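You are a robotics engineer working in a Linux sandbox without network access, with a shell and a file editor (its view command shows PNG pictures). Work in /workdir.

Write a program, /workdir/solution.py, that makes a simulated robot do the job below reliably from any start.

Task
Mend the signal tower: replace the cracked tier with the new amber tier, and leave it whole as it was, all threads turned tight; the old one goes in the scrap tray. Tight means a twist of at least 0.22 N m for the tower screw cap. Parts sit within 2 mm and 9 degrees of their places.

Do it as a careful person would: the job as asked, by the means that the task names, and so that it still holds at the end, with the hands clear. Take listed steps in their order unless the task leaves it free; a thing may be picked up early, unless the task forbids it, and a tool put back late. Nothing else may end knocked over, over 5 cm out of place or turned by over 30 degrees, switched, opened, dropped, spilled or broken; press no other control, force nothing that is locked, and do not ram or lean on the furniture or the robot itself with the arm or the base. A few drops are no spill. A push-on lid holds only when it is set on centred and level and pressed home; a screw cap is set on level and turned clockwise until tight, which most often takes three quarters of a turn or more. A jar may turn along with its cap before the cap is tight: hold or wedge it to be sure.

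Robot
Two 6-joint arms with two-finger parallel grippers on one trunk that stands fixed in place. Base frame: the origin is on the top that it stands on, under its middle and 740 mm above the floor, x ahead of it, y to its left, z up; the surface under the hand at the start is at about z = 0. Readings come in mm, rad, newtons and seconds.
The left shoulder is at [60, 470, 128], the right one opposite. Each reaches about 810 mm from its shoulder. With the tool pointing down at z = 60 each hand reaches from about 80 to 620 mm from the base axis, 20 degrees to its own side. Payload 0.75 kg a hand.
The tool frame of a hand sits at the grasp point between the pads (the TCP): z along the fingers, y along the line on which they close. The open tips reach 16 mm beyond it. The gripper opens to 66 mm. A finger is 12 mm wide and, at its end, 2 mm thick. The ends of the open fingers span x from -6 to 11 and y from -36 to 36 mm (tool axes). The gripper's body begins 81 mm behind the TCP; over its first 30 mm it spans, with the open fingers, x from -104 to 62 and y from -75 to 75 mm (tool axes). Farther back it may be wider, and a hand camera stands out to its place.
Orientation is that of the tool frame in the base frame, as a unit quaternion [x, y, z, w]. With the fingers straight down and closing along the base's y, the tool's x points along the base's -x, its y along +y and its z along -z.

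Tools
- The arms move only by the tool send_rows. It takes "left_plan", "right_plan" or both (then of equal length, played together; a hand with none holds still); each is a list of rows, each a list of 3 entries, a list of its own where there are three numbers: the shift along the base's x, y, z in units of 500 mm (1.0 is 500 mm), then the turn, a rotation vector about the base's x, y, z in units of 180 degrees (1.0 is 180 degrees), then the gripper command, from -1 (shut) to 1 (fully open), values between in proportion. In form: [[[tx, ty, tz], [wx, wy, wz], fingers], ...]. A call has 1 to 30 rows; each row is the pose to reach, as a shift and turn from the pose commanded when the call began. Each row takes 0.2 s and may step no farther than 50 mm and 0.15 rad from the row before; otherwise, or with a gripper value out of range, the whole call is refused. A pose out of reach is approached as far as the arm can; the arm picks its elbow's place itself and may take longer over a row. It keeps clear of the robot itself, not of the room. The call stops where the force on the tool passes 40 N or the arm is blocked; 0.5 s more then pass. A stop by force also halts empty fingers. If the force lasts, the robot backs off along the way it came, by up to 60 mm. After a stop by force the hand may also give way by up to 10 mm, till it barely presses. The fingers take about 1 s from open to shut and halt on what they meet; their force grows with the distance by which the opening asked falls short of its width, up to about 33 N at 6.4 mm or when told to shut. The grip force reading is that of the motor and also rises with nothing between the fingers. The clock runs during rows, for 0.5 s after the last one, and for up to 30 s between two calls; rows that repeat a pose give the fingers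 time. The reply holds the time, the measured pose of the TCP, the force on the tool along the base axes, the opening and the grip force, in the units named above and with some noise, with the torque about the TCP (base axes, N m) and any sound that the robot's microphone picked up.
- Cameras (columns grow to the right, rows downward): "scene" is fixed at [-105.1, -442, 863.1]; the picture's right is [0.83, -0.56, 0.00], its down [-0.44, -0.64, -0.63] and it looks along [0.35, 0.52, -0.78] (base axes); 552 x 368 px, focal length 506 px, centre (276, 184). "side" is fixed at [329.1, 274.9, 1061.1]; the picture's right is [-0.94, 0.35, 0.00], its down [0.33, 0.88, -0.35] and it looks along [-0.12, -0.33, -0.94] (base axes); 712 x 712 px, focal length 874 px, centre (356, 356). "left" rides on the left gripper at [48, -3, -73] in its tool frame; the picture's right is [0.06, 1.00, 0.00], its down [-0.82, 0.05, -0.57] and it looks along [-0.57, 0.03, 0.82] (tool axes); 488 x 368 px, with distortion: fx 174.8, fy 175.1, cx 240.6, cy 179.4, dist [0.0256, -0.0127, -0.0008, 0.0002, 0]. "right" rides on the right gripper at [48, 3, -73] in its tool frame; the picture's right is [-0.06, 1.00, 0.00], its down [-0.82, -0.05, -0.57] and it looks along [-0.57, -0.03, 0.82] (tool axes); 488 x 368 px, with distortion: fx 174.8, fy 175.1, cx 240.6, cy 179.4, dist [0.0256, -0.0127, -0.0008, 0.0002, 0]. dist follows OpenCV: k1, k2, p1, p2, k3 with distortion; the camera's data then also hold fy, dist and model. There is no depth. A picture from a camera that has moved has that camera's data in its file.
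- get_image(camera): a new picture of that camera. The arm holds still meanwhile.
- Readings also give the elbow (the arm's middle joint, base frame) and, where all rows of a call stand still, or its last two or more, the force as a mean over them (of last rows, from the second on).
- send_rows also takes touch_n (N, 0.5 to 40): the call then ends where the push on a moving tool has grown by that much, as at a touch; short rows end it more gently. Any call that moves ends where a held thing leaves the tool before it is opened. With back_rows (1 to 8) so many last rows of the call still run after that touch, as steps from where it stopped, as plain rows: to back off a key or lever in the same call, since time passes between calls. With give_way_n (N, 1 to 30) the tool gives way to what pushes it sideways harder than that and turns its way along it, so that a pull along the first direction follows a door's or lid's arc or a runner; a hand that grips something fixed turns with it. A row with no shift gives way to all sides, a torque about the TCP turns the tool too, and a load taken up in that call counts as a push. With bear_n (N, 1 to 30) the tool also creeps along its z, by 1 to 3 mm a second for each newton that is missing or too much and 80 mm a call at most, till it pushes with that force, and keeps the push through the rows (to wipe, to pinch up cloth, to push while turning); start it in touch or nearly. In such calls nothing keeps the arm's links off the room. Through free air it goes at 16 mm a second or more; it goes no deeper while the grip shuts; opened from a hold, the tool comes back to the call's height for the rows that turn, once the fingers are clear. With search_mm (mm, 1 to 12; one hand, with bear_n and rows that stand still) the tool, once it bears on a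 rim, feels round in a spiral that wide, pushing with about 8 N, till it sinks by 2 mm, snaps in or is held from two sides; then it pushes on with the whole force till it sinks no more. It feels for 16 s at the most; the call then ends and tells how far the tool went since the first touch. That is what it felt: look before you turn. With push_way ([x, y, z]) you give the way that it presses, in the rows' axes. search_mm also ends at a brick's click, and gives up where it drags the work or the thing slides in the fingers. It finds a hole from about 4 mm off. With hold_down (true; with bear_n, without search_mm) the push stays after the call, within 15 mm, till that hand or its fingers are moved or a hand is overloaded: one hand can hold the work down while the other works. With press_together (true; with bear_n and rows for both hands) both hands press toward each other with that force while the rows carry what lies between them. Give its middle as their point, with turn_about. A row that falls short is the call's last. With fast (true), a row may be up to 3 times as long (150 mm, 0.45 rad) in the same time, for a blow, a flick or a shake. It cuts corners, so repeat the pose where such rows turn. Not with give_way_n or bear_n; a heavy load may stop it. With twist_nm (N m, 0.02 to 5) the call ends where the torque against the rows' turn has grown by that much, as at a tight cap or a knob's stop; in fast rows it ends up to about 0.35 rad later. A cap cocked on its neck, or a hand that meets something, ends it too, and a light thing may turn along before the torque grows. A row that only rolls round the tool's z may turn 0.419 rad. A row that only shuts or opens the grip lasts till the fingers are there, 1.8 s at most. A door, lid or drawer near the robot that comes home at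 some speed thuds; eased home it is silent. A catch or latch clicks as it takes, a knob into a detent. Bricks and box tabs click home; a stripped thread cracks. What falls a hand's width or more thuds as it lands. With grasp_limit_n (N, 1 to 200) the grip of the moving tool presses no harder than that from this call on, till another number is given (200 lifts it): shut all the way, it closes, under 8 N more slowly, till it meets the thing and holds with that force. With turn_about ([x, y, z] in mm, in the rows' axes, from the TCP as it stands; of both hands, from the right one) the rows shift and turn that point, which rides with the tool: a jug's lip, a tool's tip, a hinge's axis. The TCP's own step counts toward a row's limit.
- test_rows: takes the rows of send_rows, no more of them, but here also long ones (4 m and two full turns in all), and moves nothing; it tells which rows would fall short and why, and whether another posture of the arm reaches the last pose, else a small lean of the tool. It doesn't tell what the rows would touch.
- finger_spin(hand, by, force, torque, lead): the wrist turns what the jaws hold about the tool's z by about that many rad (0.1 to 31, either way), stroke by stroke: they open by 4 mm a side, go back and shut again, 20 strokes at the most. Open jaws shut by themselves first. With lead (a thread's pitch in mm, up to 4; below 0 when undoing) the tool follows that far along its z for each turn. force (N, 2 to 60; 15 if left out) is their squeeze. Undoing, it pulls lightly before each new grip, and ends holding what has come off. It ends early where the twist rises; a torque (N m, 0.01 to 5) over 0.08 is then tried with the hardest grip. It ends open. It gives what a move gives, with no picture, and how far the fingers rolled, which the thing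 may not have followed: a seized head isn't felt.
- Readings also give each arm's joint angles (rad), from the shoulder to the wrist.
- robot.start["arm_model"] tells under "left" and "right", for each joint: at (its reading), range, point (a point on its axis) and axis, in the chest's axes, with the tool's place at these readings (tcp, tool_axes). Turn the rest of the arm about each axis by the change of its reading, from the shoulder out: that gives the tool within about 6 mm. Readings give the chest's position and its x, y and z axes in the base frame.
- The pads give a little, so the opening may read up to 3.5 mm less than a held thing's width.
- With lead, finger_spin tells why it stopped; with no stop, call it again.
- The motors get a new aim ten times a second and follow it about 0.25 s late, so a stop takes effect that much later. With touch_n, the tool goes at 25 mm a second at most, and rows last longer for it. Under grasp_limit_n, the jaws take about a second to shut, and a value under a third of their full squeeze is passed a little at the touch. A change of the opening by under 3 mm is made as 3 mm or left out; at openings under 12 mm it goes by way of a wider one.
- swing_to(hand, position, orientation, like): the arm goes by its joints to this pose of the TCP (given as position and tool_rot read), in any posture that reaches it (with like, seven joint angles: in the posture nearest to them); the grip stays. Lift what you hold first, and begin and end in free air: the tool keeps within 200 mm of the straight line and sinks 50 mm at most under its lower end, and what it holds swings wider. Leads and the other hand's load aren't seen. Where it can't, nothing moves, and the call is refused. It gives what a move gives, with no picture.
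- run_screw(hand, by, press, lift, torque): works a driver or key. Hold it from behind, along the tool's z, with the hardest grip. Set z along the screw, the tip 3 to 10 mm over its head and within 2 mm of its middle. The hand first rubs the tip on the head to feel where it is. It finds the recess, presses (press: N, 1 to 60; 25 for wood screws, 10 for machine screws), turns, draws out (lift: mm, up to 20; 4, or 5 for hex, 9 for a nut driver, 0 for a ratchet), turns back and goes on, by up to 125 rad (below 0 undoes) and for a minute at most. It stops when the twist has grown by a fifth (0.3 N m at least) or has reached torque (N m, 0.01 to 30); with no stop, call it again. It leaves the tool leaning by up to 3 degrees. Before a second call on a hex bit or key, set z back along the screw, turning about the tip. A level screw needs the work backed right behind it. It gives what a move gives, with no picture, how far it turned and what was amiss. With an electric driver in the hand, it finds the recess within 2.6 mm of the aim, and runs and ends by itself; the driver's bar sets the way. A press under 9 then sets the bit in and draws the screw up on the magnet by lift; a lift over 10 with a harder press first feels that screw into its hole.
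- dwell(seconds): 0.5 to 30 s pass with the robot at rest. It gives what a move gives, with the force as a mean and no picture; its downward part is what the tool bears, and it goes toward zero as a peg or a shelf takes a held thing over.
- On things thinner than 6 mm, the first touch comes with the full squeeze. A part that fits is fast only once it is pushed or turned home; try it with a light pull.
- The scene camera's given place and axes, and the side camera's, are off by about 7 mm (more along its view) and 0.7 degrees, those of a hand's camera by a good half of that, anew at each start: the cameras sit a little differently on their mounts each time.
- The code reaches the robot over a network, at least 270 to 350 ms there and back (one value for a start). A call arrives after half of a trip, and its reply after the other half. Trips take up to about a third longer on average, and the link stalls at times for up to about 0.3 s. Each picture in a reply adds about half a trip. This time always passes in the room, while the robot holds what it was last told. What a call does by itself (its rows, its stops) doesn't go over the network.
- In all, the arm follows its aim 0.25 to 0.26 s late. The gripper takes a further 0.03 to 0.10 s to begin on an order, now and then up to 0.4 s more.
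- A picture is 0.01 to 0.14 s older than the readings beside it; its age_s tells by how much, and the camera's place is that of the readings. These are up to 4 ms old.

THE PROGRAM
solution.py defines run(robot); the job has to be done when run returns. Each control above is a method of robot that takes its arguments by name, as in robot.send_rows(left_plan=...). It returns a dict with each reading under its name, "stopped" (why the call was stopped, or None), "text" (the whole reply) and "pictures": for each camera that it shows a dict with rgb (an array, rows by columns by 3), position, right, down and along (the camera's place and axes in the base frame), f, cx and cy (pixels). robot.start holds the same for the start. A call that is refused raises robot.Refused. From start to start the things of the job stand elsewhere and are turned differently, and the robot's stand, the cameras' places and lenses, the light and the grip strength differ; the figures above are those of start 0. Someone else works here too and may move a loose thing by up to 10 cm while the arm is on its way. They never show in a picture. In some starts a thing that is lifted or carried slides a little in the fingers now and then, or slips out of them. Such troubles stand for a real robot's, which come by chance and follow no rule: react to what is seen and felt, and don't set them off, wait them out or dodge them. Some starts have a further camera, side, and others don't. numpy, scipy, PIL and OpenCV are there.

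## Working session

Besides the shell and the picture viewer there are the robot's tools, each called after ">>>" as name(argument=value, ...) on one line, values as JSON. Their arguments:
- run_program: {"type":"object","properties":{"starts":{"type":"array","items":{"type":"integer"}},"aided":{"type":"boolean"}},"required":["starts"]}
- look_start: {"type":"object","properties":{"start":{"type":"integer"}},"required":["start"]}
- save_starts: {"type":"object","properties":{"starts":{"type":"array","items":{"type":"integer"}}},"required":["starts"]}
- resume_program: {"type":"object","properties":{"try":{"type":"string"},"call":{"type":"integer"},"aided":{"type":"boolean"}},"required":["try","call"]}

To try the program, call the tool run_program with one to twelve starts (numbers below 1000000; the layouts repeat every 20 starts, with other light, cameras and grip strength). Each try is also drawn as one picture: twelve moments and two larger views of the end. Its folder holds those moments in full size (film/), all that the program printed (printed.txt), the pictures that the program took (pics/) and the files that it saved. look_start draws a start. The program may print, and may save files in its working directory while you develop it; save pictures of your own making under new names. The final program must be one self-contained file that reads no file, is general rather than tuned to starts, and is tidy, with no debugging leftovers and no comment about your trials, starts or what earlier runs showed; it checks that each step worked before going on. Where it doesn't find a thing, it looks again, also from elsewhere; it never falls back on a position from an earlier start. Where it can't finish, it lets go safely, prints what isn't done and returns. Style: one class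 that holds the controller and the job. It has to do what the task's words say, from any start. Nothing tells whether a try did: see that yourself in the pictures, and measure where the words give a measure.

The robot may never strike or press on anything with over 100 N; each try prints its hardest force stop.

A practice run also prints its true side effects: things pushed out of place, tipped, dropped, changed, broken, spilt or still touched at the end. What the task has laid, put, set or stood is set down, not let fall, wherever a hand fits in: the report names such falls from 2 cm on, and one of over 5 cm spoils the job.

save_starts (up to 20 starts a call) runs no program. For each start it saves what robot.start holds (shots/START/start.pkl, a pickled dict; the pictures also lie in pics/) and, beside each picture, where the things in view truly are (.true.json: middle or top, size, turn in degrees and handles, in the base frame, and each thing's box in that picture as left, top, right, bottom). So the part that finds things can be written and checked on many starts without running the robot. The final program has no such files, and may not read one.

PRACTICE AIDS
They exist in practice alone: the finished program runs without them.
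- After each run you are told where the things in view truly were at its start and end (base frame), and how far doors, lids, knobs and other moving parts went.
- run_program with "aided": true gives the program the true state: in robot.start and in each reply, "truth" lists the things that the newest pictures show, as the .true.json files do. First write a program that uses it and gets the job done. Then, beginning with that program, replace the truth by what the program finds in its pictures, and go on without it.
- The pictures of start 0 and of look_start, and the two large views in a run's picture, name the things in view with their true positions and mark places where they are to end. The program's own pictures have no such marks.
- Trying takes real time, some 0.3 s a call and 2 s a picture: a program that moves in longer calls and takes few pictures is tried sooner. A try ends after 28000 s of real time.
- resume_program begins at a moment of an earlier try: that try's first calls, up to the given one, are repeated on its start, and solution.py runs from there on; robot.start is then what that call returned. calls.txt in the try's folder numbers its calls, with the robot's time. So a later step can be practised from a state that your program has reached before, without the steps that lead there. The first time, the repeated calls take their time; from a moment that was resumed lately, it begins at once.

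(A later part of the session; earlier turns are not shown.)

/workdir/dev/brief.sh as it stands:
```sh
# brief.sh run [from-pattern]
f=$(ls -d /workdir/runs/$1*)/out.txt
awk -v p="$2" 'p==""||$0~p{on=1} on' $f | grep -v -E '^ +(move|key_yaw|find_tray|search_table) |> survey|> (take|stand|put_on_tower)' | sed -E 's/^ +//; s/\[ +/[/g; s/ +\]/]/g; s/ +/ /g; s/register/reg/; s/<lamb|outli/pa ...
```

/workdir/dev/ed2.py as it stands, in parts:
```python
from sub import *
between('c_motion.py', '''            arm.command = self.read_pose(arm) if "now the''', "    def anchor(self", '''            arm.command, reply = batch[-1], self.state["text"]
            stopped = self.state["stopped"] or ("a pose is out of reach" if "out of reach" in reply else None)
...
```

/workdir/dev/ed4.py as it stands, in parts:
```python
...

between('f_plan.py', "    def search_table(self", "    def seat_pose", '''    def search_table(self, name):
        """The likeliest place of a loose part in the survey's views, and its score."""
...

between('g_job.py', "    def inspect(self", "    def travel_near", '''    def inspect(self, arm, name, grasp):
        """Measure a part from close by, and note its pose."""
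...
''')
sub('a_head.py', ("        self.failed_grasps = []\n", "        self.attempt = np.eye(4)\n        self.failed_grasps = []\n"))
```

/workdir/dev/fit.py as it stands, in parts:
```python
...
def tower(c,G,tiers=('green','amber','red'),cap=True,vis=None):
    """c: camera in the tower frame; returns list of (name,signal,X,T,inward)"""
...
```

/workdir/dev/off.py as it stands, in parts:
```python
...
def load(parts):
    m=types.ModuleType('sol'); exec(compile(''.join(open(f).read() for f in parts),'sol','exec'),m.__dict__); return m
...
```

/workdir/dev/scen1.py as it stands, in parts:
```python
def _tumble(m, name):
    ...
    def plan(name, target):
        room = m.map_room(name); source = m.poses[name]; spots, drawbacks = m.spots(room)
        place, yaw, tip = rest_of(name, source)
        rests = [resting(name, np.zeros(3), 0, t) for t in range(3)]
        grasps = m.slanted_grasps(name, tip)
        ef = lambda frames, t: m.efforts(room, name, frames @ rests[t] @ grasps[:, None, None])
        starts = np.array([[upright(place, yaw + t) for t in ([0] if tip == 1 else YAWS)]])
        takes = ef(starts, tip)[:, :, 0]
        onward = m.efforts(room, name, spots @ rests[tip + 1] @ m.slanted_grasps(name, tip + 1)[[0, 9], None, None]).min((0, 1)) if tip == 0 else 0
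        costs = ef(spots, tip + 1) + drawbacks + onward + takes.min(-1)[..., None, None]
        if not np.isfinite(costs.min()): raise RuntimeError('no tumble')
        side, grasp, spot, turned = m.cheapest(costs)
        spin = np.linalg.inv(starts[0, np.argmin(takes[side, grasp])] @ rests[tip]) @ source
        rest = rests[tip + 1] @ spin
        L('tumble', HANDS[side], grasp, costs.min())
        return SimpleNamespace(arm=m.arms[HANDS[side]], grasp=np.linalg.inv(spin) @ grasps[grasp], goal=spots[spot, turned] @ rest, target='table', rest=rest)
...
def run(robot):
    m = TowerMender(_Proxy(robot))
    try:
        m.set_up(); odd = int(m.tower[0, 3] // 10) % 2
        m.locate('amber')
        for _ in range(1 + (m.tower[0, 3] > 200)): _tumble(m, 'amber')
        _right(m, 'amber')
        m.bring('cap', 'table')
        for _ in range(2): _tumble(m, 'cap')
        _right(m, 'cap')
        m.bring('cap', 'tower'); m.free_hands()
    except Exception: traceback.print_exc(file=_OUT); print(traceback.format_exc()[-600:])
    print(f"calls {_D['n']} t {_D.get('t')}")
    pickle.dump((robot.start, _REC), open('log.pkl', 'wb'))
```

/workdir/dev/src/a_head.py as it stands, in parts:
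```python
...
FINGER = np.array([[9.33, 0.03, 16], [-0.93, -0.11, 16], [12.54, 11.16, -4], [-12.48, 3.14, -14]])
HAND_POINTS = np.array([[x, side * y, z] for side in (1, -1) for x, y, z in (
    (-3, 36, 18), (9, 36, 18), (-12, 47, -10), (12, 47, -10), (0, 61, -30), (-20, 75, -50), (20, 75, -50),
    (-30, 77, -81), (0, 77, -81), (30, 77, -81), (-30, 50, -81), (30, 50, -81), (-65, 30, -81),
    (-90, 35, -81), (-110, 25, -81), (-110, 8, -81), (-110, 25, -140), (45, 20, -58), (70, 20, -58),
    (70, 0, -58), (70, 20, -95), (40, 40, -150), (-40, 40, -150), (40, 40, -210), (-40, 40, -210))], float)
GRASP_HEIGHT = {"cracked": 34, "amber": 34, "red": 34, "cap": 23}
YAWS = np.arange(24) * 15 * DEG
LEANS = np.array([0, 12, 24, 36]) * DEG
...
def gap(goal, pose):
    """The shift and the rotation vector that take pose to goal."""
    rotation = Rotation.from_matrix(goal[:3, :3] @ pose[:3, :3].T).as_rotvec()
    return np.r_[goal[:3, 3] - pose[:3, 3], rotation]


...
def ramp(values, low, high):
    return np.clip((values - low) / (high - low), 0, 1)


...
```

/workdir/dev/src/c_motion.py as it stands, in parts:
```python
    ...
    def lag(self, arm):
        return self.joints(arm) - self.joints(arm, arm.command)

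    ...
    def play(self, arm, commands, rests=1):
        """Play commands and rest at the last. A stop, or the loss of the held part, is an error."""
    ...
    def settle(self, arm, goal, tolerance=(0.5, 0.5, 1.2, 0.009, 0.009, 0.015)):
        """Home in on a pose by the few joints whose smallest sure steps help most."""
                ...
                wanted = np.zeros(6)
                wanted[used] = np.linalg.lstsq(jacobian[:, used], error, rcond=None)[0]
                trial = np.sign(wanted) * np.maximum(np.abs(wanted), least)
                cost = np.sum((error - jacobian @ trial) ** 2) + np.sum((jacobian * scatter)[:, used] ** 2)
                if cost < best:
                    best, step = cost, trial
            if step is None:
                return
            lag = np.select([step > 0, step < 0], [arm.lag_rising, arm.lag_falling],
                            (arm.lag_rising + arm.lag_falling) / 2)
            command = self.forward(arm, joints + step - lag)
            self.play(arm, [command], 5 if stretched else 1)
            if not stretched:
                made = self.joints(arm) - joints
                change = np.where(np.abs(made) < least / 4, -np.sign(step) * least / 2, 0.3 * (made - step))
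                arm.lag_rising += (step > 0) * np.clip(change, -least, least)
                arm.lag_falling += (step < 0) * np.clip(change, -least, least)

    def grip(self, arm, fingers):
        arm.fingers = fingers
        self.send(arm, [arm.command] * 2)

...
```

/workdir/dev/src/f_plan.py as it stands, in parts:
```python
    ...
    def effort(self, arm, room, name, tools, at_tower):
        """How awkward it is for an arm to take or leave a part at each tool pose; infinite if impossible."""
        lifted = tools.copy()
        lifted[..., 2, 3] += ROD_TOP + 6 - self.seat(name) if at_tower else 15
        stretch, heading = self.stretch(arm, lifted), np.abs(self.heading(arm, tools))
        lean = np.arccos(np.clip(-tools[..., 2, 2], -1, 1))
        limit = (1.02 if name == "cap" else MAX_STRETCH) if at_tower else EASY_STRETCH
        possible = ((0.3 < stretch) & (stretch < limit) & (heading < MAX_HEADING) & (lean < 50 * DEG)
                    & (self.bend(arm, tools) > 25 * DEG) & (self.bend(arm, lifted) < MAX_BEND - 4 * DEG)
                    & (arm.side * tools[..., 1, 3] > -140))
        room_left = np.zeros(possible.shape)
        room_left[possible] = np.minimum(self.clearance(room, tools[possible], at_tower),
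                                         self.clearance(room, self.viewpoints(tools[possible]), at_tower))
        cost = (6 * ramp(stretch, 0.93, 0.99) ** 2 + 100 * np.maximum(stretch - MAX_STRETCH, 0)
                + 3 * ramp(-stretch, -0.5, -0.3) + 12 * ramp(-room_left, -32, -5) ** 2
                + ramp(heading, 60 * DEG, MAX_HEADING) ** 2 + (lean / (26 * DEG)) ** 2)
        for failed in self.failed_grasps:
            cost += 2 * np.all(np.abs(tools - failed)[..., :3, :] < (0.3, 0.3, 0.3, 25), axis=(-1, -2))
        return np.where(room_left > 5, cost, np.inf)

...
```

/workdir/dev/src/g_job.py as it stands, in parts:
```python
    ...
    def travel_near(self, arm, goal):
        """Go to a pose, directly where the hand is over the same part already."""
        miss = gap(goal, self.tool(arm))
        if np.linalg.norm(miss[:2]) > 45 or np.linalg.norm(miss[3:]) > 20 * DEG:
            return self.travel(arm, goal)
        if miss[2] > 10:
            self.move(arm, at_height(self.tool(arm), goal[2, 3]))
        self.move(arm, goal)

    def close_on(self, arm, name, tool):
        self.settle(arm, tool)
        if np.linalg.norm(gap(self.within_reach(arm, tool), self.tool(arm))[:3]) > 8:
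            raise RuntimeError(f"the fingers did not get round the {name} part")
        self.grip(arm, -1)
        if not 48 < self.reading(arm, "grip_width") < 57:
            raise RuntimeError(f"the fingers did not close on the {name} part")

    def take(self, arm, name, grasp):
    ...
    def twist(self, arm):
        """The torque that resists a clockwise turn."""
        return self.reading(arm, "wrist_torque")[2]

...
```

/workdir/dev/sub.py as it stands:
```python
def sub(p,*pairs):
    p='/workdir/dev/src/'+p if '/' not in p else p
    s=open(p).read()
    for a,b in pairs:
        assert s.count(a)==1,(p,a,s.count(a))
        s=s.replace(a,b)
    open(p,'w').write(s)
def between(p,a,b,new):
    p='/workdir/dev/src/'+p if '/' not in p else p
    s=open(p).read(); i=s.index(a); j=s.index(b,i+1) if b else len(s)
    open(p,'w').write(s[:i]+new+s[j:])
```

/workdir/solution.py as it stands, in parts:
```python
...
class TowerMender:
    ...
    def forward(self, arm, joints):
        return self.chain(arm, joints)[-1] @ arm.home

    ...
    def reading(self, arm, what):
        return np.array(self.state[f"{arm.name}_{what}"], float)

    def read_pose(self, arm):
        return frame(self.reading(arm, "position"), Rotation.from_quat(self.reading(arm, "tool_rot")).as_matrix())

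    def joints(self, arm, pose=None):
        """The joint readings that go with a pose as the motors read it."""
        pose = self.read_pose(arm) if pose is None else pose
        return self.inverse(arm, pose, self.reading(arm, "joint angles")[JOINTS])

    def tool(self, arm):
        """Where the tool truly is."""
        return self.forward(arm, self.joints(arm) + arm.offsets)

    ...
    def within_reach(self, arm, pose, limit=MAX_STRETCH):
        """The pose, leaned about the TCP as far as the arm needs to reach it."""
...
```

```bash
cd /workdir && cat > dev/ed5.py <<'EOF'
from sub import *
between('a_head.py', "HAND_POINTS = ", "GRASP_HEIGHT", '''HAND_POINTS = np.array([[x, side * y, z] for side in (1, -1) for x, y, z in (
    (-3, 36, 18), (9, 36, 18), (-12, 47, -10), (12, 47, -10), (0, 61, -30), (-20, 75, -50), (20, 75, -50),
    (-30, 77, -81), (0, 77, -81), (30, 77, -81), (-30, 50, -81), (30, 50, -81), (-45, 30, -81), (-65, 30, -81),
    (-90, 35, -81), (-110, 25, -81), (-110, 8, -81), (-110, 25, -100), (-110, 25, -120), (-110, 25, -140),
    (45, 20, -58), (70, 20, -58), (70, 0, -58), (70, 20, -76), (70, 20, -95),
    (40, 40, -150), (-40, 40, -150), (40, 40, -210), (-40, 40, -210))], float)
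''')
sub('c_motion.py',
 ('''        miss = gap(goal, self.tool(arm))
        if np.linalg.norm(miss[:3]) > 5''', '''        rising, falling = (lag.copy() if stretched else lag for lag in (arm.lag_rising, arm.lag_falling))
        miss = gap(goal, self.tool(arm))
        if np.linalg.norm(miss[:3]) > 5'''))
between('c_motion.py', "            lag = np.select([step > 0", "    def grip(self", '''            lag = np.select([step > 0, step < 0], [rising, falling], (rising + falling) / 2)
            self.play(arm, [self.forward(arm, joints + step - lag)], 5 if stretched else 1)
            made, nudge = self.joints(arm) - joints, least if stretched else least / 2
            change = np.where(np.abs(made) < least / 4, -np.sign(step) * nudge, 0.3 * (made - step))
            rising += (step > 0) * np.clip(change, -least, least)
            falling += (step < 0) * np.clip(change, -least, least)

''')
sub('f_plan.py', ("        cost = (6 * ramp(stretch, 0.93, 0.99) ** 2", "        strain = 16 if at_tower and name == \"cap\" else 6\n        cost = (strain * ramp(stretch, 0.93, 0.99) ** 2"))
between('g_job.py', "    def close_on(self", "        self.grip(arm, -1)", '''    def close_on(self, arm, name, tool):
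        for tolerance in (3, 3, 4, 7):
            self.settle(arm, tool)
            if np.linalg.norm(gap(self.within_reach(arm, tool), self.tool(arm))[:3]) < tolerance:
                break
        else:
            raise RuntimeError(f"the fingers did not get round the {name} part")
''')
sub('g_job.py', ('''return self.reading(arm, "wrist_torque")[2]''', '''return -self.reading(arm, "wrist_torque") @ self.read_pose(arm)[:3, 2]'''))
sub('/workdir/dev/scen1.py', ("[[0, 9], None, None]", "[[4, 5], None, None]"), ("for _ in range(1 + (m.tower[0, 3] > 200))", "for _ in range(2)"))
EOF
PYTHONPATH=dev python3 dev/ed5.py; bash dev/build.sh 1 && cat dev/scen1.py >> solution.py && python3 -m py_compile solution.py
```

```text
1642 solution.py
```

>>> run_program(starts=[9,4,7,10], aided=true)

```text
start 9: the program ran to its end; ended at 1035 s after 469 calls; force stops 0; side effects: none; picture: runs/026_start9/film.png
truly, at the start (base frame, mm): green tier middle [320.0, 0.0, 65.0], turned -90.0 degrees; amber tier middle [360.0, -128.0, 23.0], turned 73.0 degrees; red tier middle [320.0, 0.0, 145.0], turned -90.0 degrees; tower screw cap middle [320.0, 0.0, 177.0], turned -90.0 degrees; cracked tier middle [320.0, 0.0, 105.0], turned -90.0 degrees; scrap top [370.0, 240.0, 4.0], turned -87.0 degrees; blue tier middle [360.0, -300.0, 23.0], turned -120.0 degrees; scrap tray middle [370.0, 240.0, 20.0], turned -87.0 degrees; purple tier middle [430.0, -225.0, 23.0], turned -20.0 degrees
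truly, at the end (base frame, mm): green tier middle [320.0, 0.0, 65.0], turned -92.0 degrees; amber tier middle [158.0, -24.0, 23.0], turned -135.0 degrees; red tier middle [320.0, 0.0, 145.0], turned -99.0 degrees; tower screw cap middle [320.0, 0.0, 177.0], turned -117.0 degrees; cracked tier middle [320.0, 0.0, 105.0], turned -92.0 degrees; scrap top [370.0, 240.0, 4.0], turned -87.0 degrees; blue tier middle [360.0, -300.0, 23.0], turned -120.0 degrees; scrap tray middle [370.0, 240.0, 20.0], turned -87.0 degrees; purple tier middle [430.0, -225.0, 23.0], turned -20.0 degrees
Trying again: the fingers did not close on the cap part.
calls 469 t 1035.3

start 4: the program ran to its end; ended at 693 s after 338 calls; force stops 0; side effects: none; picture: runs/026_start4/film.png
truly, at the start (base frame, mm): green tier middle [320.0, -100.0, 65.0], turned -90.0 degrees; amber tier middle [127.0, -135.0, 23.0], turned 139.0 degrees; red tier middle [320.0, -100.0, 145.0], turned -90.0 degrees; tower screw cap middle [320.0, -100.0, 177.0], turned -90.0 degrees; cracked tier middle [320.0, -100.0, 105.0], turned -90.0 degrees; scrap top [370.0, 140.0, 4.0], turned -87.0 degrees; purple tier middle [430.0, -325.0, 23.0], turned -20.0 degrees; blue tier middle [360.0, -400.0, 23.0], turned -120.0 degrees
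truly, at the end (base frame, mm): green tier middle [320.0, -100.0, 65.0], turned -90.0 degrees; amber tier middle [156.0, -125.0, 23.0], turned 144.0 degrees; red tier middle [320.0, -100.0, 145.0], turned -90.0 degrees; tower screw cap middle [320.0, -100.0, 177.0], turned 147.0 degrees; cracked tier middle [320.0, -100.0, 105.0], turned -90.0 degrees; scrap top [370.0, 140.0, 4.0], turned -87.0 degrees; blue tier middle [360.0, -400.0, 23.0], turned -120.0 degrees; purple tier middle [430.0, -325.0, 23.0], turned -20.0 degrees; scrap tray middle [370.0, 140.0, 20.0], turned -87.0 degrees
calls 338 t 693.3

start 7: the program ran to its end; ended at 764 s after 353 calls; force stops 0; side effects: none; picture: runs/026_start7/film.png
truly, at the start (base frame, mm): green tier middle [220.0, 100.0, 65.0], turned -90.0 degrees; amber tier middle [110.0, 74.0, 23.0], turned 57.0 degrees; red tier middle [220.0, 100.0, 145.0], turned -90.0 degrees; tower screw cap middle [220.0, 100.0, 177.0], turned -90.0 degrees; cracked tier middle [220.0, 100.0, 105.0], turned -90.0 degrees; scrap top [270.0, 340.0, 4.0], turned -87.0 degrees; scrap tray middle [270.0, 340.0, 20.0], turned -87.0 degrees; signal tower leaflet middle [478.0, 300.0, 133.0], turned -84.0 degrees; blue tier middle [260.0, -200.0, 23.0], turned -120.0 degrees
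truly, at the end (base frame, mm): green tier middle [220.0, 100.0, 65.0], turned -90.0 degrees; amber tier middle [230.0, -59.0, 23.0], turned -83.0 degrees; red tier middle [220.0, 100.0, 145.0], turned -90.0 degrees; tower screw cap middle [220.0, 100.0, 177.0], turned -3.0 degrees; cracked tier middle [220.0, 100.0, 105.0], turned -90.0 degrees; scrap top [270.0, 340.0, 4.0], turned -87.0 degrees; scrap tray middle [270.0, 340.0, 20.0], turned -87.0 degrees; blue tier middle [260.0, -200.0, 23.0], turned -120.0 degrees; signal tower leaflet middle [478.0, 300.0, 133.0], turned -84.0 degrees; purple tier middle [330.0, -125.0, 23.0], turned -20.0 degrees
calls 353 t 763.5

start 10: the program ran to its end; ended at 922 s after 445 calls; force stops 0; side effects: none; picture: runs/026_start10/film.png
truly, at the start (base frame, mm): green tier middle [120.0, -50.0, 65.0], turned -90.0 degrees; amber tier middle [12.0, -179.0, 23.0], turned -76.0 degrees; red tier middle [120.0, -50.0, 145.0], turned -90.0 degrees; tower screw cap middle [120.0, -50.0, 177.0], turned -90.0 degrees; cracked tier middle [120.0, -50.0, 105.0], turned -90.0 degrees; scrap top [170.0, 190.0, 4.0], turned -87.0 degrees; purple tier middle [230.0, -275.0, 23.0], turned -20.0 degrees; blue tier middle [160.0, -350.0, 23.0], turned -120.0 degrees; signal tower leaflet middle [456.0, 149.0, 133.0], turned -73.0 degrees; scrap tray middle [170.0, 190.0, 20.0], turned -87.0 degrees
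truly, at the end (base frame, mm): green tier middle [120.0, -50.0, 65.0], turned -90.0 degrees; amber tier middle [141.0, -198.0, 23.0], turned -21.0 degrees; red tier middle [120.0, -50.0, 145.0], turned -90.0 degrees; tower screw cap middle [120.0, -50.0, 177.0], turned 166.0 degrees; cracked tier middle [120.0, -50.0, 105.0], turned -90.0 degrees; scrap top [170.0, 190.0, 4.0], turned -87.0 degrees; purple tier middle [230.0, -275.0, 23.0], turned -20.0 degrees; blue tier middle [160.0, -350.0, 23.0], turned -120.0 degrees; scrap tray middle [170.0, 190.0, 20.0], turned -87.0 degrees; signal tower leaflet middle [456.0, 149.0, 133.0], turned -73.0 degrees
calls 445 t 922.0
```

```bash
cd /workdir && for s in 9 4 7 10; do echo "=== $s"; bash dev/brief.sh 026_start$s "locate amber" 150 | grep -E "^(tumble|TUMBLE|FAILED|====|plan|inspect|locate|EXC)" | grep -v "cap tower" | sed -E 's/ tower \[.*//' ; done | cut -c1-140; cat > dev/track.py <<'EOF'
import pickle,sys
s,rec=pickle.load(open(f'/workdir/runs/{sys.argv[1]}/log.pkl','rb')); last=None
for i,(k,kw,r) in enumerate(rec):
    for t in r.get('truth') or []:
        if t['name']==sys.argv[2] and (t['centre'],t['yaw'],t['tilt'])!=last: last=(t['centre'],t['yaw'],t['tilt']); print(i+1,k,last)
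EOF
python3 dev/track.py 026_start9 'red tier'
```

```text
=== 9
locate amber table [340. -164. 0.] yaw0.0 tilt0.0 TRUE [360.0, -128.0] z0.0 key-17 tilt0
locate amber table [340. -164. 0.] yaw0.0 tilt0.0 TRUE [360.0, -128.0] z0.0 key-17 tilt0
tumble right 4 10.29926101197758
EXC RuntimeError('the amber part is not where it was')
TUMBLE FAILED the amber part is not where it was
locate amber table [364. -128. 0.] yaw0.0 tilt0.0 TRUE [360.0, -128.0] z0.0 key-17 tilt0
tumble right 4 13.973393408274966
inspect [363.5 -128.2 0.7] yaw-16.6 tilt0.0 TRUE [360.0, -128.0] z0.0 key-17 tilt0
tumble right 4 18.169119680739787
inspect [364.6 -122.5 4.4] yaw-16.5 tilt0.0 TRUE [360.0, -128.0] z0.0 key-17 tilt0
=========== RIGHTING amber
locate amber table [200. -124. 0.] yaw0.0 tilt0.0 TRUE [200.0, -124.0] z-3.0 key119 tilt90
plan amber right -> table [160. 40. 0.] yaw75.0 tilt0.0 from [200. -124. 34.] yaw-105.0 tilt180.0
inspect [191.7 -96.7 30.2] yaw-59.8 tilt90.0 TRUE [200.0, -124.0] z-3.0 key119 tilt90
plan amber right -> table [154. 82.2 26.5] yaw-75.0 tilt90.0 from [201.7 -114. 41.2] yaw-59.8 tilt180.0
inspect [216.7 -139.5 29.9] yaw120.2 tilt90.0 TRUE [200.0, -124.0] z-3.0 key119 tilt90
plan amber right -> table [200. 120. 0.] yaw45.0 tilt0.0 from [197.6 -106.7 35.6] yaw-59.8 tilt135.0
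inspect [215.8 -139.7 30.3] yaw119.4 tilt90.0 TRUE [200.0, -124.0] z-3.0 key119 tilt90
EXC RuntimeError('the amber part slipped out of the fingers')
FAILED the amber part slipped out of the fingers
locate amber table [224. -152. 0.] yaw0.0 tilt0.0 TRUE [218.0, -154.0] z0.0 key124 tilt0
plan amber right -> table [160. -20. 0.] yaw120.0 tilt0.0 from [224. -152. 34.] yaw180.0 tilt180.0
inspect [221.4 -149.7 3.1] yaw124.6 tilt0.0 TRUE [218.0, -154.0] z0.0 key124 tilt0
plan amber right -> table [160. -20. 0.] yaw135.0 tilt0.0 from [221.4 -149.7 37.1] yaw-145.4 tilt180.0
inspect [221.6 -150.1 3.2] yaw124.5 tilt0.0 TRUE [218.0, -154.0] z0.0 key124 tilt0
plan cap left -> table [200. 120. 0.] yaw75.0 tilt0.0 from [324.5 1.3 191.] yaw165.0 tilt180.0
inspect [322.5 2.6 168.7] yaw-179.9 tilt0.0 TRUE [320.0, 0.0] z168.0 key-180 tilt0
EXC RuntimeError('the fingers did not close on the cap part')
EXC RuntimeError('the fingers did not close on the cap part')
locate cap table [352. -40. -0.] yaw-179.9 tilt0.0 TRUE [23.0, -77.0] z0.0 key-173 tilt180
locate cap table [352. -40. -0.] yaw-179.9 tilt0.0 TRUE [23.0, -77.0] z0.0 key-173 tilt180
tumble right 4 20.223492367869767
EXC RuntimeError('the cap part is not where it was')
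TUMBLE FAILED the cap part is not where it was
locate cap table [40. -80. -0.] yaw-179.9 tilt0.0 TRUE [23.0, -77.0] z0.0 key-173 tilt180
TUMBLE FAILED no tumble
=========== RIGHTING cap
locate cap table [40. -80. 0.] yaw0.0 tilt0.0 TRUE [23.0, -77.0] z0.0 key-173 tilt180
plan cap right -> table [240. -160. 0.] yaw90.0 tilt0.0 from [43.6 -86.2 22.8] yaw120.0 tilt156.0
inspect [23.7 -75.4 23.2] yaw180.0 tilt180.0 TRUE [23.0, -77.0] z0.0 key-173 tilt180
plan cap right -> table [251.3 -182.3 26.5] yaw15.0 tilt90.0 from [26.5 -80.2 29.1] yaw-60.0 tilt135.0
inspect [20.9 -72.4 20.5] yaw180.0 tilt180.0 TRUE [23.0, -77.0] z0.0 key-173 tilt180
locate cap table [255.3 -162.4 26.5] yaw15.3 tilt90.0 TRUE [256.0, -181.0] z-7.0 key-165 tilt90
plan cap right -> table [200. 140. 0.] yaw45.0 tilt0.0 from [278.4 -156.1 32.2] yaw-164.7 tilt135.0
inspect [249.7 -185.5 24.8] yaw15.8 tilt90.0 TRUE [256.0, -181.0] z-7.0 key-165 tilt90
plan cap right -> table [200. 140. 0.] yaw45.0 tilt0.0 from [272.7 -179. 30.5] yaw-164.2 tilt135.0
inspect [249.5 -184.8 24.2] yaw15.8 tilt90.0 TRUE [256.0, -181.0] z-7.0 key-165 tilt90
locate cap table [204. 140. 0.] yaw45.3 tilt0.0 TRUE [198.0, 135.0] z0.0 key148 tilt0
plan cap left ->
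inspect [201.3 137.7 -0.7] yaw45.3 tilt0.0 TRUE [198.0, 135.0] z0.0 key148 tilt0
inspect [320.5 1.5 169.] yaw179.5 tilt0.0 TRUE [320.0, 0.0] z168.0 key153 tilt0
=== 4
locate amber table [132. -136. 0.] yaw0.0 tilt0.0 TRUE [127.0, -135.0] z0.0 key49 tilt0
locate amber table [132. -136. 0.] yaw0.0 tilt0.0 TRUE [127.0, -135.0] z0.0 key49 tilt0
tumble left 4 10.32759569782257
inspect [133.1 -131.7 2.4] yaw49.3 tilt0.0 TRUE [127.0, -135.0] z0.0 key49 tilt0
tumble left 4 10.36621395043371
inspect [133.3 -131.9 2.2] yaw49.4 tilt0.0 TRUE [127.0, -135.0] z0.0 key49 tilt0
locate amber table [170.2 33.7 26.5] yaw75.5 tilt90.0 TRUE [175.0, 56.0] z-8.0 key-105 tilt90
TUMBLE FAILED no tumble
=========== RIGHTING amber
locate amber table [180. 56. 0.] yaw0.0 tilt0.0 TRUE [175.0, 56.0] z-8.0 key-105 tilt90
plan amber right -> table [160. -100. 0.] yaw-105.0 tilt0.0 from [180. 56. 34.] yaw-45.0 tilt180.0
inspect [170.1 35.1 28.4] yaw75.1 tilt90.0 TRUE [175.0, 56.0] z-8.0 key-105 tilt90
plan amber left -> table [160. -120. 0.] yaw-105.0 tilt0.0 from [179.9 71.7 34.1] yaw-104.9 tilt135.0
inspect [172.3 37.9 26.8] yaw75.1 tilt90.0 TRUE [175.0, 56.0] z-8.0 key-105 tilt90
plan cap right -> table [280. -260. 0.] yaw60.0 tilt0.0 from [326.4 -98.3 191.] yaw-74.5 tilt180.0
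inspect [325.2 -99.1 168.4] yaw-179.6 tilt0.0 TRUE [320.0, -100.0] z168.0 key-180 tilt0
locate cap table [280. -256. 0.] yaw60.1 tilt0.0 TRUE [273.0, -262.0] z0.0 key154 tilt0
locate cap table [280. -256. 0.] yaw60.1 tilt0.0 TRUE [273.0, -262.0] z0.0 key154 tilt0
tumble right 4 12.171791902964273
inspect [279.9 -260. -1.7] yaw60.1 tilt0.0 TRUE [273.0, -262.0] z0.0 key154 tilt0
locate cap table [141.7 62.5 26.5] yaw-45.8 tilt90.0 TRUE [146.0, 66.0] z-5.0 key-47 tilt90
tumble left 5 11.155065458146836
inspect [145. 75.2 22.2] yaw-47.1 tilt90.0 TRUE [146.0, 66.0] z-5.0 key-47 tilt90
TUMBLE FAILED no tumble
=========== RIGHTING cap
locate cap table [148. 56. 0.] yaw0.0 tilt0.0 TRUE [146.0, 66.0] z-5.0 key-47 tilt90
plan cap right -> table [280. -260. 0.] yaw0.0 tilt0.0 from [148. 56. 23.] yaw-150.0 tilt180.0
inspect [144.9 76.5 24.] yaw-47.1 tilt90.0 TRUE [146.0, 66.0] z-5.0 key-47 tilt90
plan cap right -> table [320. -260. 0.] yaw-30.0 tilt0.0 from [161.2 58.9 29.7] yaw132.9 tilt135.0
inspect [140.7 73.6 27.] yaw-46.6 tilt90.0 TRUE [146.0, 66.0] z-5.0 key-47 tilt90
locate cap table [324. -260. 0.] yaw-30.0 tilt0.0 TRUE [313.0, -263.0] z0.0 key47 tilt0
plan cap right ->
inspect [320.8 -260.2 -0.2] yaw-30.0 tilt0.0 TRUE [313.0, -263.0] z0.0 key47 tilt0
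inspect [325.6 -99.6 168.6] yaw-179.6 tilt0.0 TRUE [320.0, -100.0] z168.0 key57 tilt0
=== 7
locate amber table [104. 72. 0.] yaw0.0 tilt0.0 TRUE [110.0, 74.0] z0.0 key-33 tilt0
locate amber table [104. 72. 0.] yaw0.0 tilt0.0 TRUE [110.0, 74.0] z0.0 key-33 tilt0
tumble left 5 14.32564931694069
EXC RuntimeError('the amber part is not where it was')
TUMBLE FAILED the amber part is not where it was
locate amber table [124. 16. 0.] yaw0.0 tilt0.0 TRUE [130.0, 16.0] z0.0 key-30 tilt0
tumble right 4 11.033257851920547
inspect [123.3 14.5 0.9] yaw-29.9 tilt0.0 TRUE [130.0, 16.0] z0.0 key-30 tilt0
tumble right 4 11.050838272170637
inspect [123.4 14.4 1.] yaw-29.8 tilt0.0 TRUE [130.0, 16.0] z0.0 key-30 tilt0
=========== RIGHTING amber
locate amber table [104. -120. 0.] yaw0.0 tilt0.0 TRUE [107.0, -114.0] z-8.0 key-150 tilt90
plan amber right -> table [340. 0. 0.] yaw-75.0 tilt0.0 from [104. -120. 34.] yaw-105.0 tilt180.0
inspect [80.4 -124.6 27.7] yaw29.7 tilt90.0 TRUE [107.0, -114.0] z-8.0 key-150 tilt90
plan amber left -> table [220. -60. 0.] yaw-15.0 tilt0.0 from [113.3 -105.8 33.4] yaw-150.3 tilt135.0
inspect [78.1 -126.5 28.] yaw29.7 tilt90.0 TRUE [107.0, -114.0] z-8.0 key-150 tilt90
plan cap left -> table [340. 0. 0.] yaw75.0 tilt0.0 from [213. 99.1 191.] yaw165.2 tilt180.0
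inspect [212. 99.5 168.6] yaw-179.8 tilt0.0 TRUE [220.0, 100.0] z168.0 key-180 tilt0
locate cap table [340. 0. 0.] yaw75.1 tilt0.0 TRUE [347.0, -1.0] z0.0 key169 tilt0
locate cap table [340. 0. 0.] yaw75.1 tilt0.0 TRUE [347.0, -1.0] z0.0 key169 tilt0
tumble right 4 14.039515363173223
inspect [337.1 1. -1.7] yaw75.1 tilt0.0 TRUE [347.0, -1.0] z0.0 key169 tilt0
locate cap table [453.7 -67.3 26.5] yaw-75.4 tilt90.0 TRUE [463.0, -86.0] z-11.0 key-76 tilt90
TUMBLE FAILED no tumble
=========== RIGHTING cap
locate cap table [472. -68. 0.] yaw0.0 tilt0.0 TRUE [463.0, -86.0] z-11.0 key-76 tilt90
plan cap right -> table [340. 0. 0.] yaw90.0 tilt0.0 from [470.5 -68.9 25.3] yaw-150.0 tilt156.0
inspect [457.4 -74.5 23.7] yaw-77.0 tilt90.0 TRUE [463.0, -86.0] z-11.0 key-76 tilt90
plan cap right -> table [120. -140. 0.] yaw15.0 tilt0.0 from [462.8 -97.8 29.3] yaw103.0 tilt135.0
inspect [455.9 -92. 27.1] yaw104.6 tilt90.0 TRUE [463.0, -86.0] z-11.0 key-76 tilt90
plan cap right -> table [148.7 -162.3 26.5] yaw165.0 tilt90.0 from [452.9 -80.4 38.1] yaw-75.4 tilt180.0
inspect [453.4 -73.3 24.7] yaw-75.0 tilt90.0 TRUE [463.0, -86.0] z-11.0 key-76 tilt90
plan cap right -> table [120. -140. 0.] yaw15.0 tilt0.0 from [459.5 -96.4 30.4] yaw105.0 tilt135.0
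inspect [449.1 -74.9 22.9] yaw-74.4 tilt90.0 TRUE [463.0, -86.0] z-11.0 key-76 tilt90
locate cap table [120. -136. 0.] yaw15.2 tilt0.0 TRUE [125.0, -140.0] z0.0 key51 tilt0
plan cap right -> table [340. 0. 0.] yaw0.0 tilt0.0 from [120. -136. 23.] yaw-119.8 tilt180.0
inspect [116.8 -141.9 -0.4] yaw15.2 tilt0.0 TRUE [125.0, -140.0] z0.0 key51 tilt0
locate cap table [344. 4. 0.] yaw-0.1 tilt0.0 TRUE [350.0, 0.0] z0.0 key35 tilt0
plan cap left ->
inspect [341.3 -0.1 0.2] yaw-0.1 tilt0.0 TRUE [350.0, 0.0] z0.0 key35 tilt0
inspect [210.6 99.7 169.1] yaw-179.8 tilt0.0 TRUE [220.0, 100.0] z168.0 key-93 tilt0
=== 10
locate amber table [12. -176. 0.] yaw0.0 tilt0.0 TRUE [12.0, -179.0] z0.0 key-166 tilt0
locate amber table [12. -176. 0.] yaw0.0 tilt0.0 TRUE [12.0, -179.0] z0.0 key-166 tilt0
tumble right 5 10.255791871860481
inspect [11.5 -179.1 0.6] yaw-166.3 tilt0.0 TRUE [12.0, -179.0] z0.0 key-166 tilt0
tumble right 5 10.255791871860481
inspect [11.4 -179. 0.2] yaw-165.6 tilt0.0 TRUE [12.0, -179.0] z0.0 key-166 tilt0
locate amber table [292. -73. 26.5] yaw-90.0 tilt90.0 TRUE [305.0, -96.0] z-8.0 key91 tilt90
tumble left 5 8.854808619502043
inspect [302.8 -74.4 27.7] yaw-89.8 tilt90.0 TRUE [305.0, -96.0] z-8.0 key91 tilt90
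=========== RIGHTING amber
locate amber table [324. 24. 0.] yaw0.0 tilt0.0 TRUE [324.0, 21.0] z0.0 key-37 tilt179
plan amber right -> table [260. -140. 0.] yaw60.0 tilt0.0 from [324. 24. 34.] yaw-165.0 tilt168.0
inspect [324.4 19.8 47.2] yaw-180.0 tilt180.0 TRUE [324.0, 21.0] z0.0 key-37 tilt179
plan amber left -> table [300. -97. 26.5] yaw-90.0 tilt90.0 from [320.4 15.8 39.1] yaw-135.0 tilt135.0
inspect [322.4 20. 46.3] yaw-180.0 tilt180.0 TRUE [324.0, 21.0] z0.0 key-37 tilt179
locate amber table [287.9 -97. 26.5] yaw-89.9 tilt90.0 TRUE [304.0, -119.0] z-3.0 key90 tilt90
plan amber right -> table [140. -200. 0.] yaw-15.0 tilt0.0 from [288. -130.7 36.4] yaw-89.9 tilt135.0
inspect [302. -98.8 28.2] yaw-90.2 tilt90.0 TRUE [304.0, -119.0] z-3.0 key90 tilt90
plan amber right -> table [140. -200. 0.] yaw-15.0 tilt0.0 from [301.9 -132.4 38.1] yaw-90.2 tilt135.0
inspect [302.4 -98.6 28.] yaw-90.1 tilt90.0 TRUE [304.0, -119.0] z-3.0 key90 tilt90
plan cap right -> table [280. -20. 0.] yaw60.0 tilt0.0 from [119.2 -49.8 191.] yaw-45.4 tilt180.0
inspect [118.6 -49.9 167.9] yaw179.6 tilt0.0 TRUE [120.0, -50.0] z168.0 key-180 tilt0
locate cap table [280. -16. 0.] yaw60.3 tilt0.0 TRUE [280.0, -19.0] z0.0 key155 tilt0
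locate cap table [280. -16. 0.] yaw60.3 tilt0.0 TRUE [280.0, -19.0] z0.0 key155 tilt0
tumble right 4 10.550904494139768
inspect [280.6 -19.9 -1.3] yaw60.3 tilt0.0 TRUE [280.0, -19.0] z0.0 key155 tilt0
locate cap table [328.5 -147.8 26.5] yaw120.1 tilt90.0 TRUE [323.0, -153.0] z-6.0 key120 tilt90
tumble right 5 6.943675809606053
inspect [324.8 -163.7 25.2] yaw118.8 tilt90.0 TRUE [323.0, -153.0] z-6.0 key120 tilt90
tumble right 5 6.943675809606053
inspect [324. -163.8 19.5] yaw119.7 tilt90.0 TRUE [323.0, -153.0] z-6.0 key120 tilt90
=========== RIGHTING cap
locate cap table [280. -8. 0.] yaw0.0 tilt0.0 TRUE [281.0, -7.0] z0.0 key-148 tilt180
plan cap right -> table [260. -160. 0.] yaw0.0 tilt0.0 from [280. -8. 23.] yaw-75.0 tilt180.0
inspect [279.8 -6.5 19.] yaw180.0 tilt180.0 TRUE [281.0, -7.0] z0.0 key-148 tilt180
plan cap right -> table [304.5 -147.8 26.5] yaw120.0 tilt90.0 from [281.2 -12. 24.9] yaw-75.0 tilt135.0
inspect [279.1 -3.9 17.3] yaw180.0 tilt180.0 TRUE [281.0, -7.0] z0.0 key-148 tilt180
locate cap table [296.5 -159.8 26.5] yaw119.8 tilt90.0 TRUE [292.0, -144.0] z-11.0 key120 tilt90
plan cap right -> table [280. -0. -0.] yaw105.0 tilt0.0 from [284.6 -139.1 32.2] yaw-60.2 tilt135.0
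inspect [297.2 -153. 25.2] yaw120.7 tilt90.0 TRUE [292.0, -144.0] z-11.0 key120 tilt90
locate cap table [280. 4. 0.] yaw104.9 tilt0.0 TRUE [282.0, 0.0] z0.0 key159 tilt0
plan cap right ->
inspect [281. -0.8 0.9] yaw104.9 tilt0.0 TRUE [282.0, 0.0] z0.0 key159 tilt0
inspect [118. -50.8 168.3] yaw179.7 tilt0.0 TRUE [120.0, -50.0] z168.0 key76 tilt0
1 swing_to ([320.0, 0.0, 145.0], -90.0, 0)
404 send_rows ([321.0, 0.0, 145.0], -98.0, 0)
405 send_rows ([320.0, 0.0, 145.0], -98.0, 0)
457 send_rows ([320.0, 0.0, 145.0], -99.0, 0)
```

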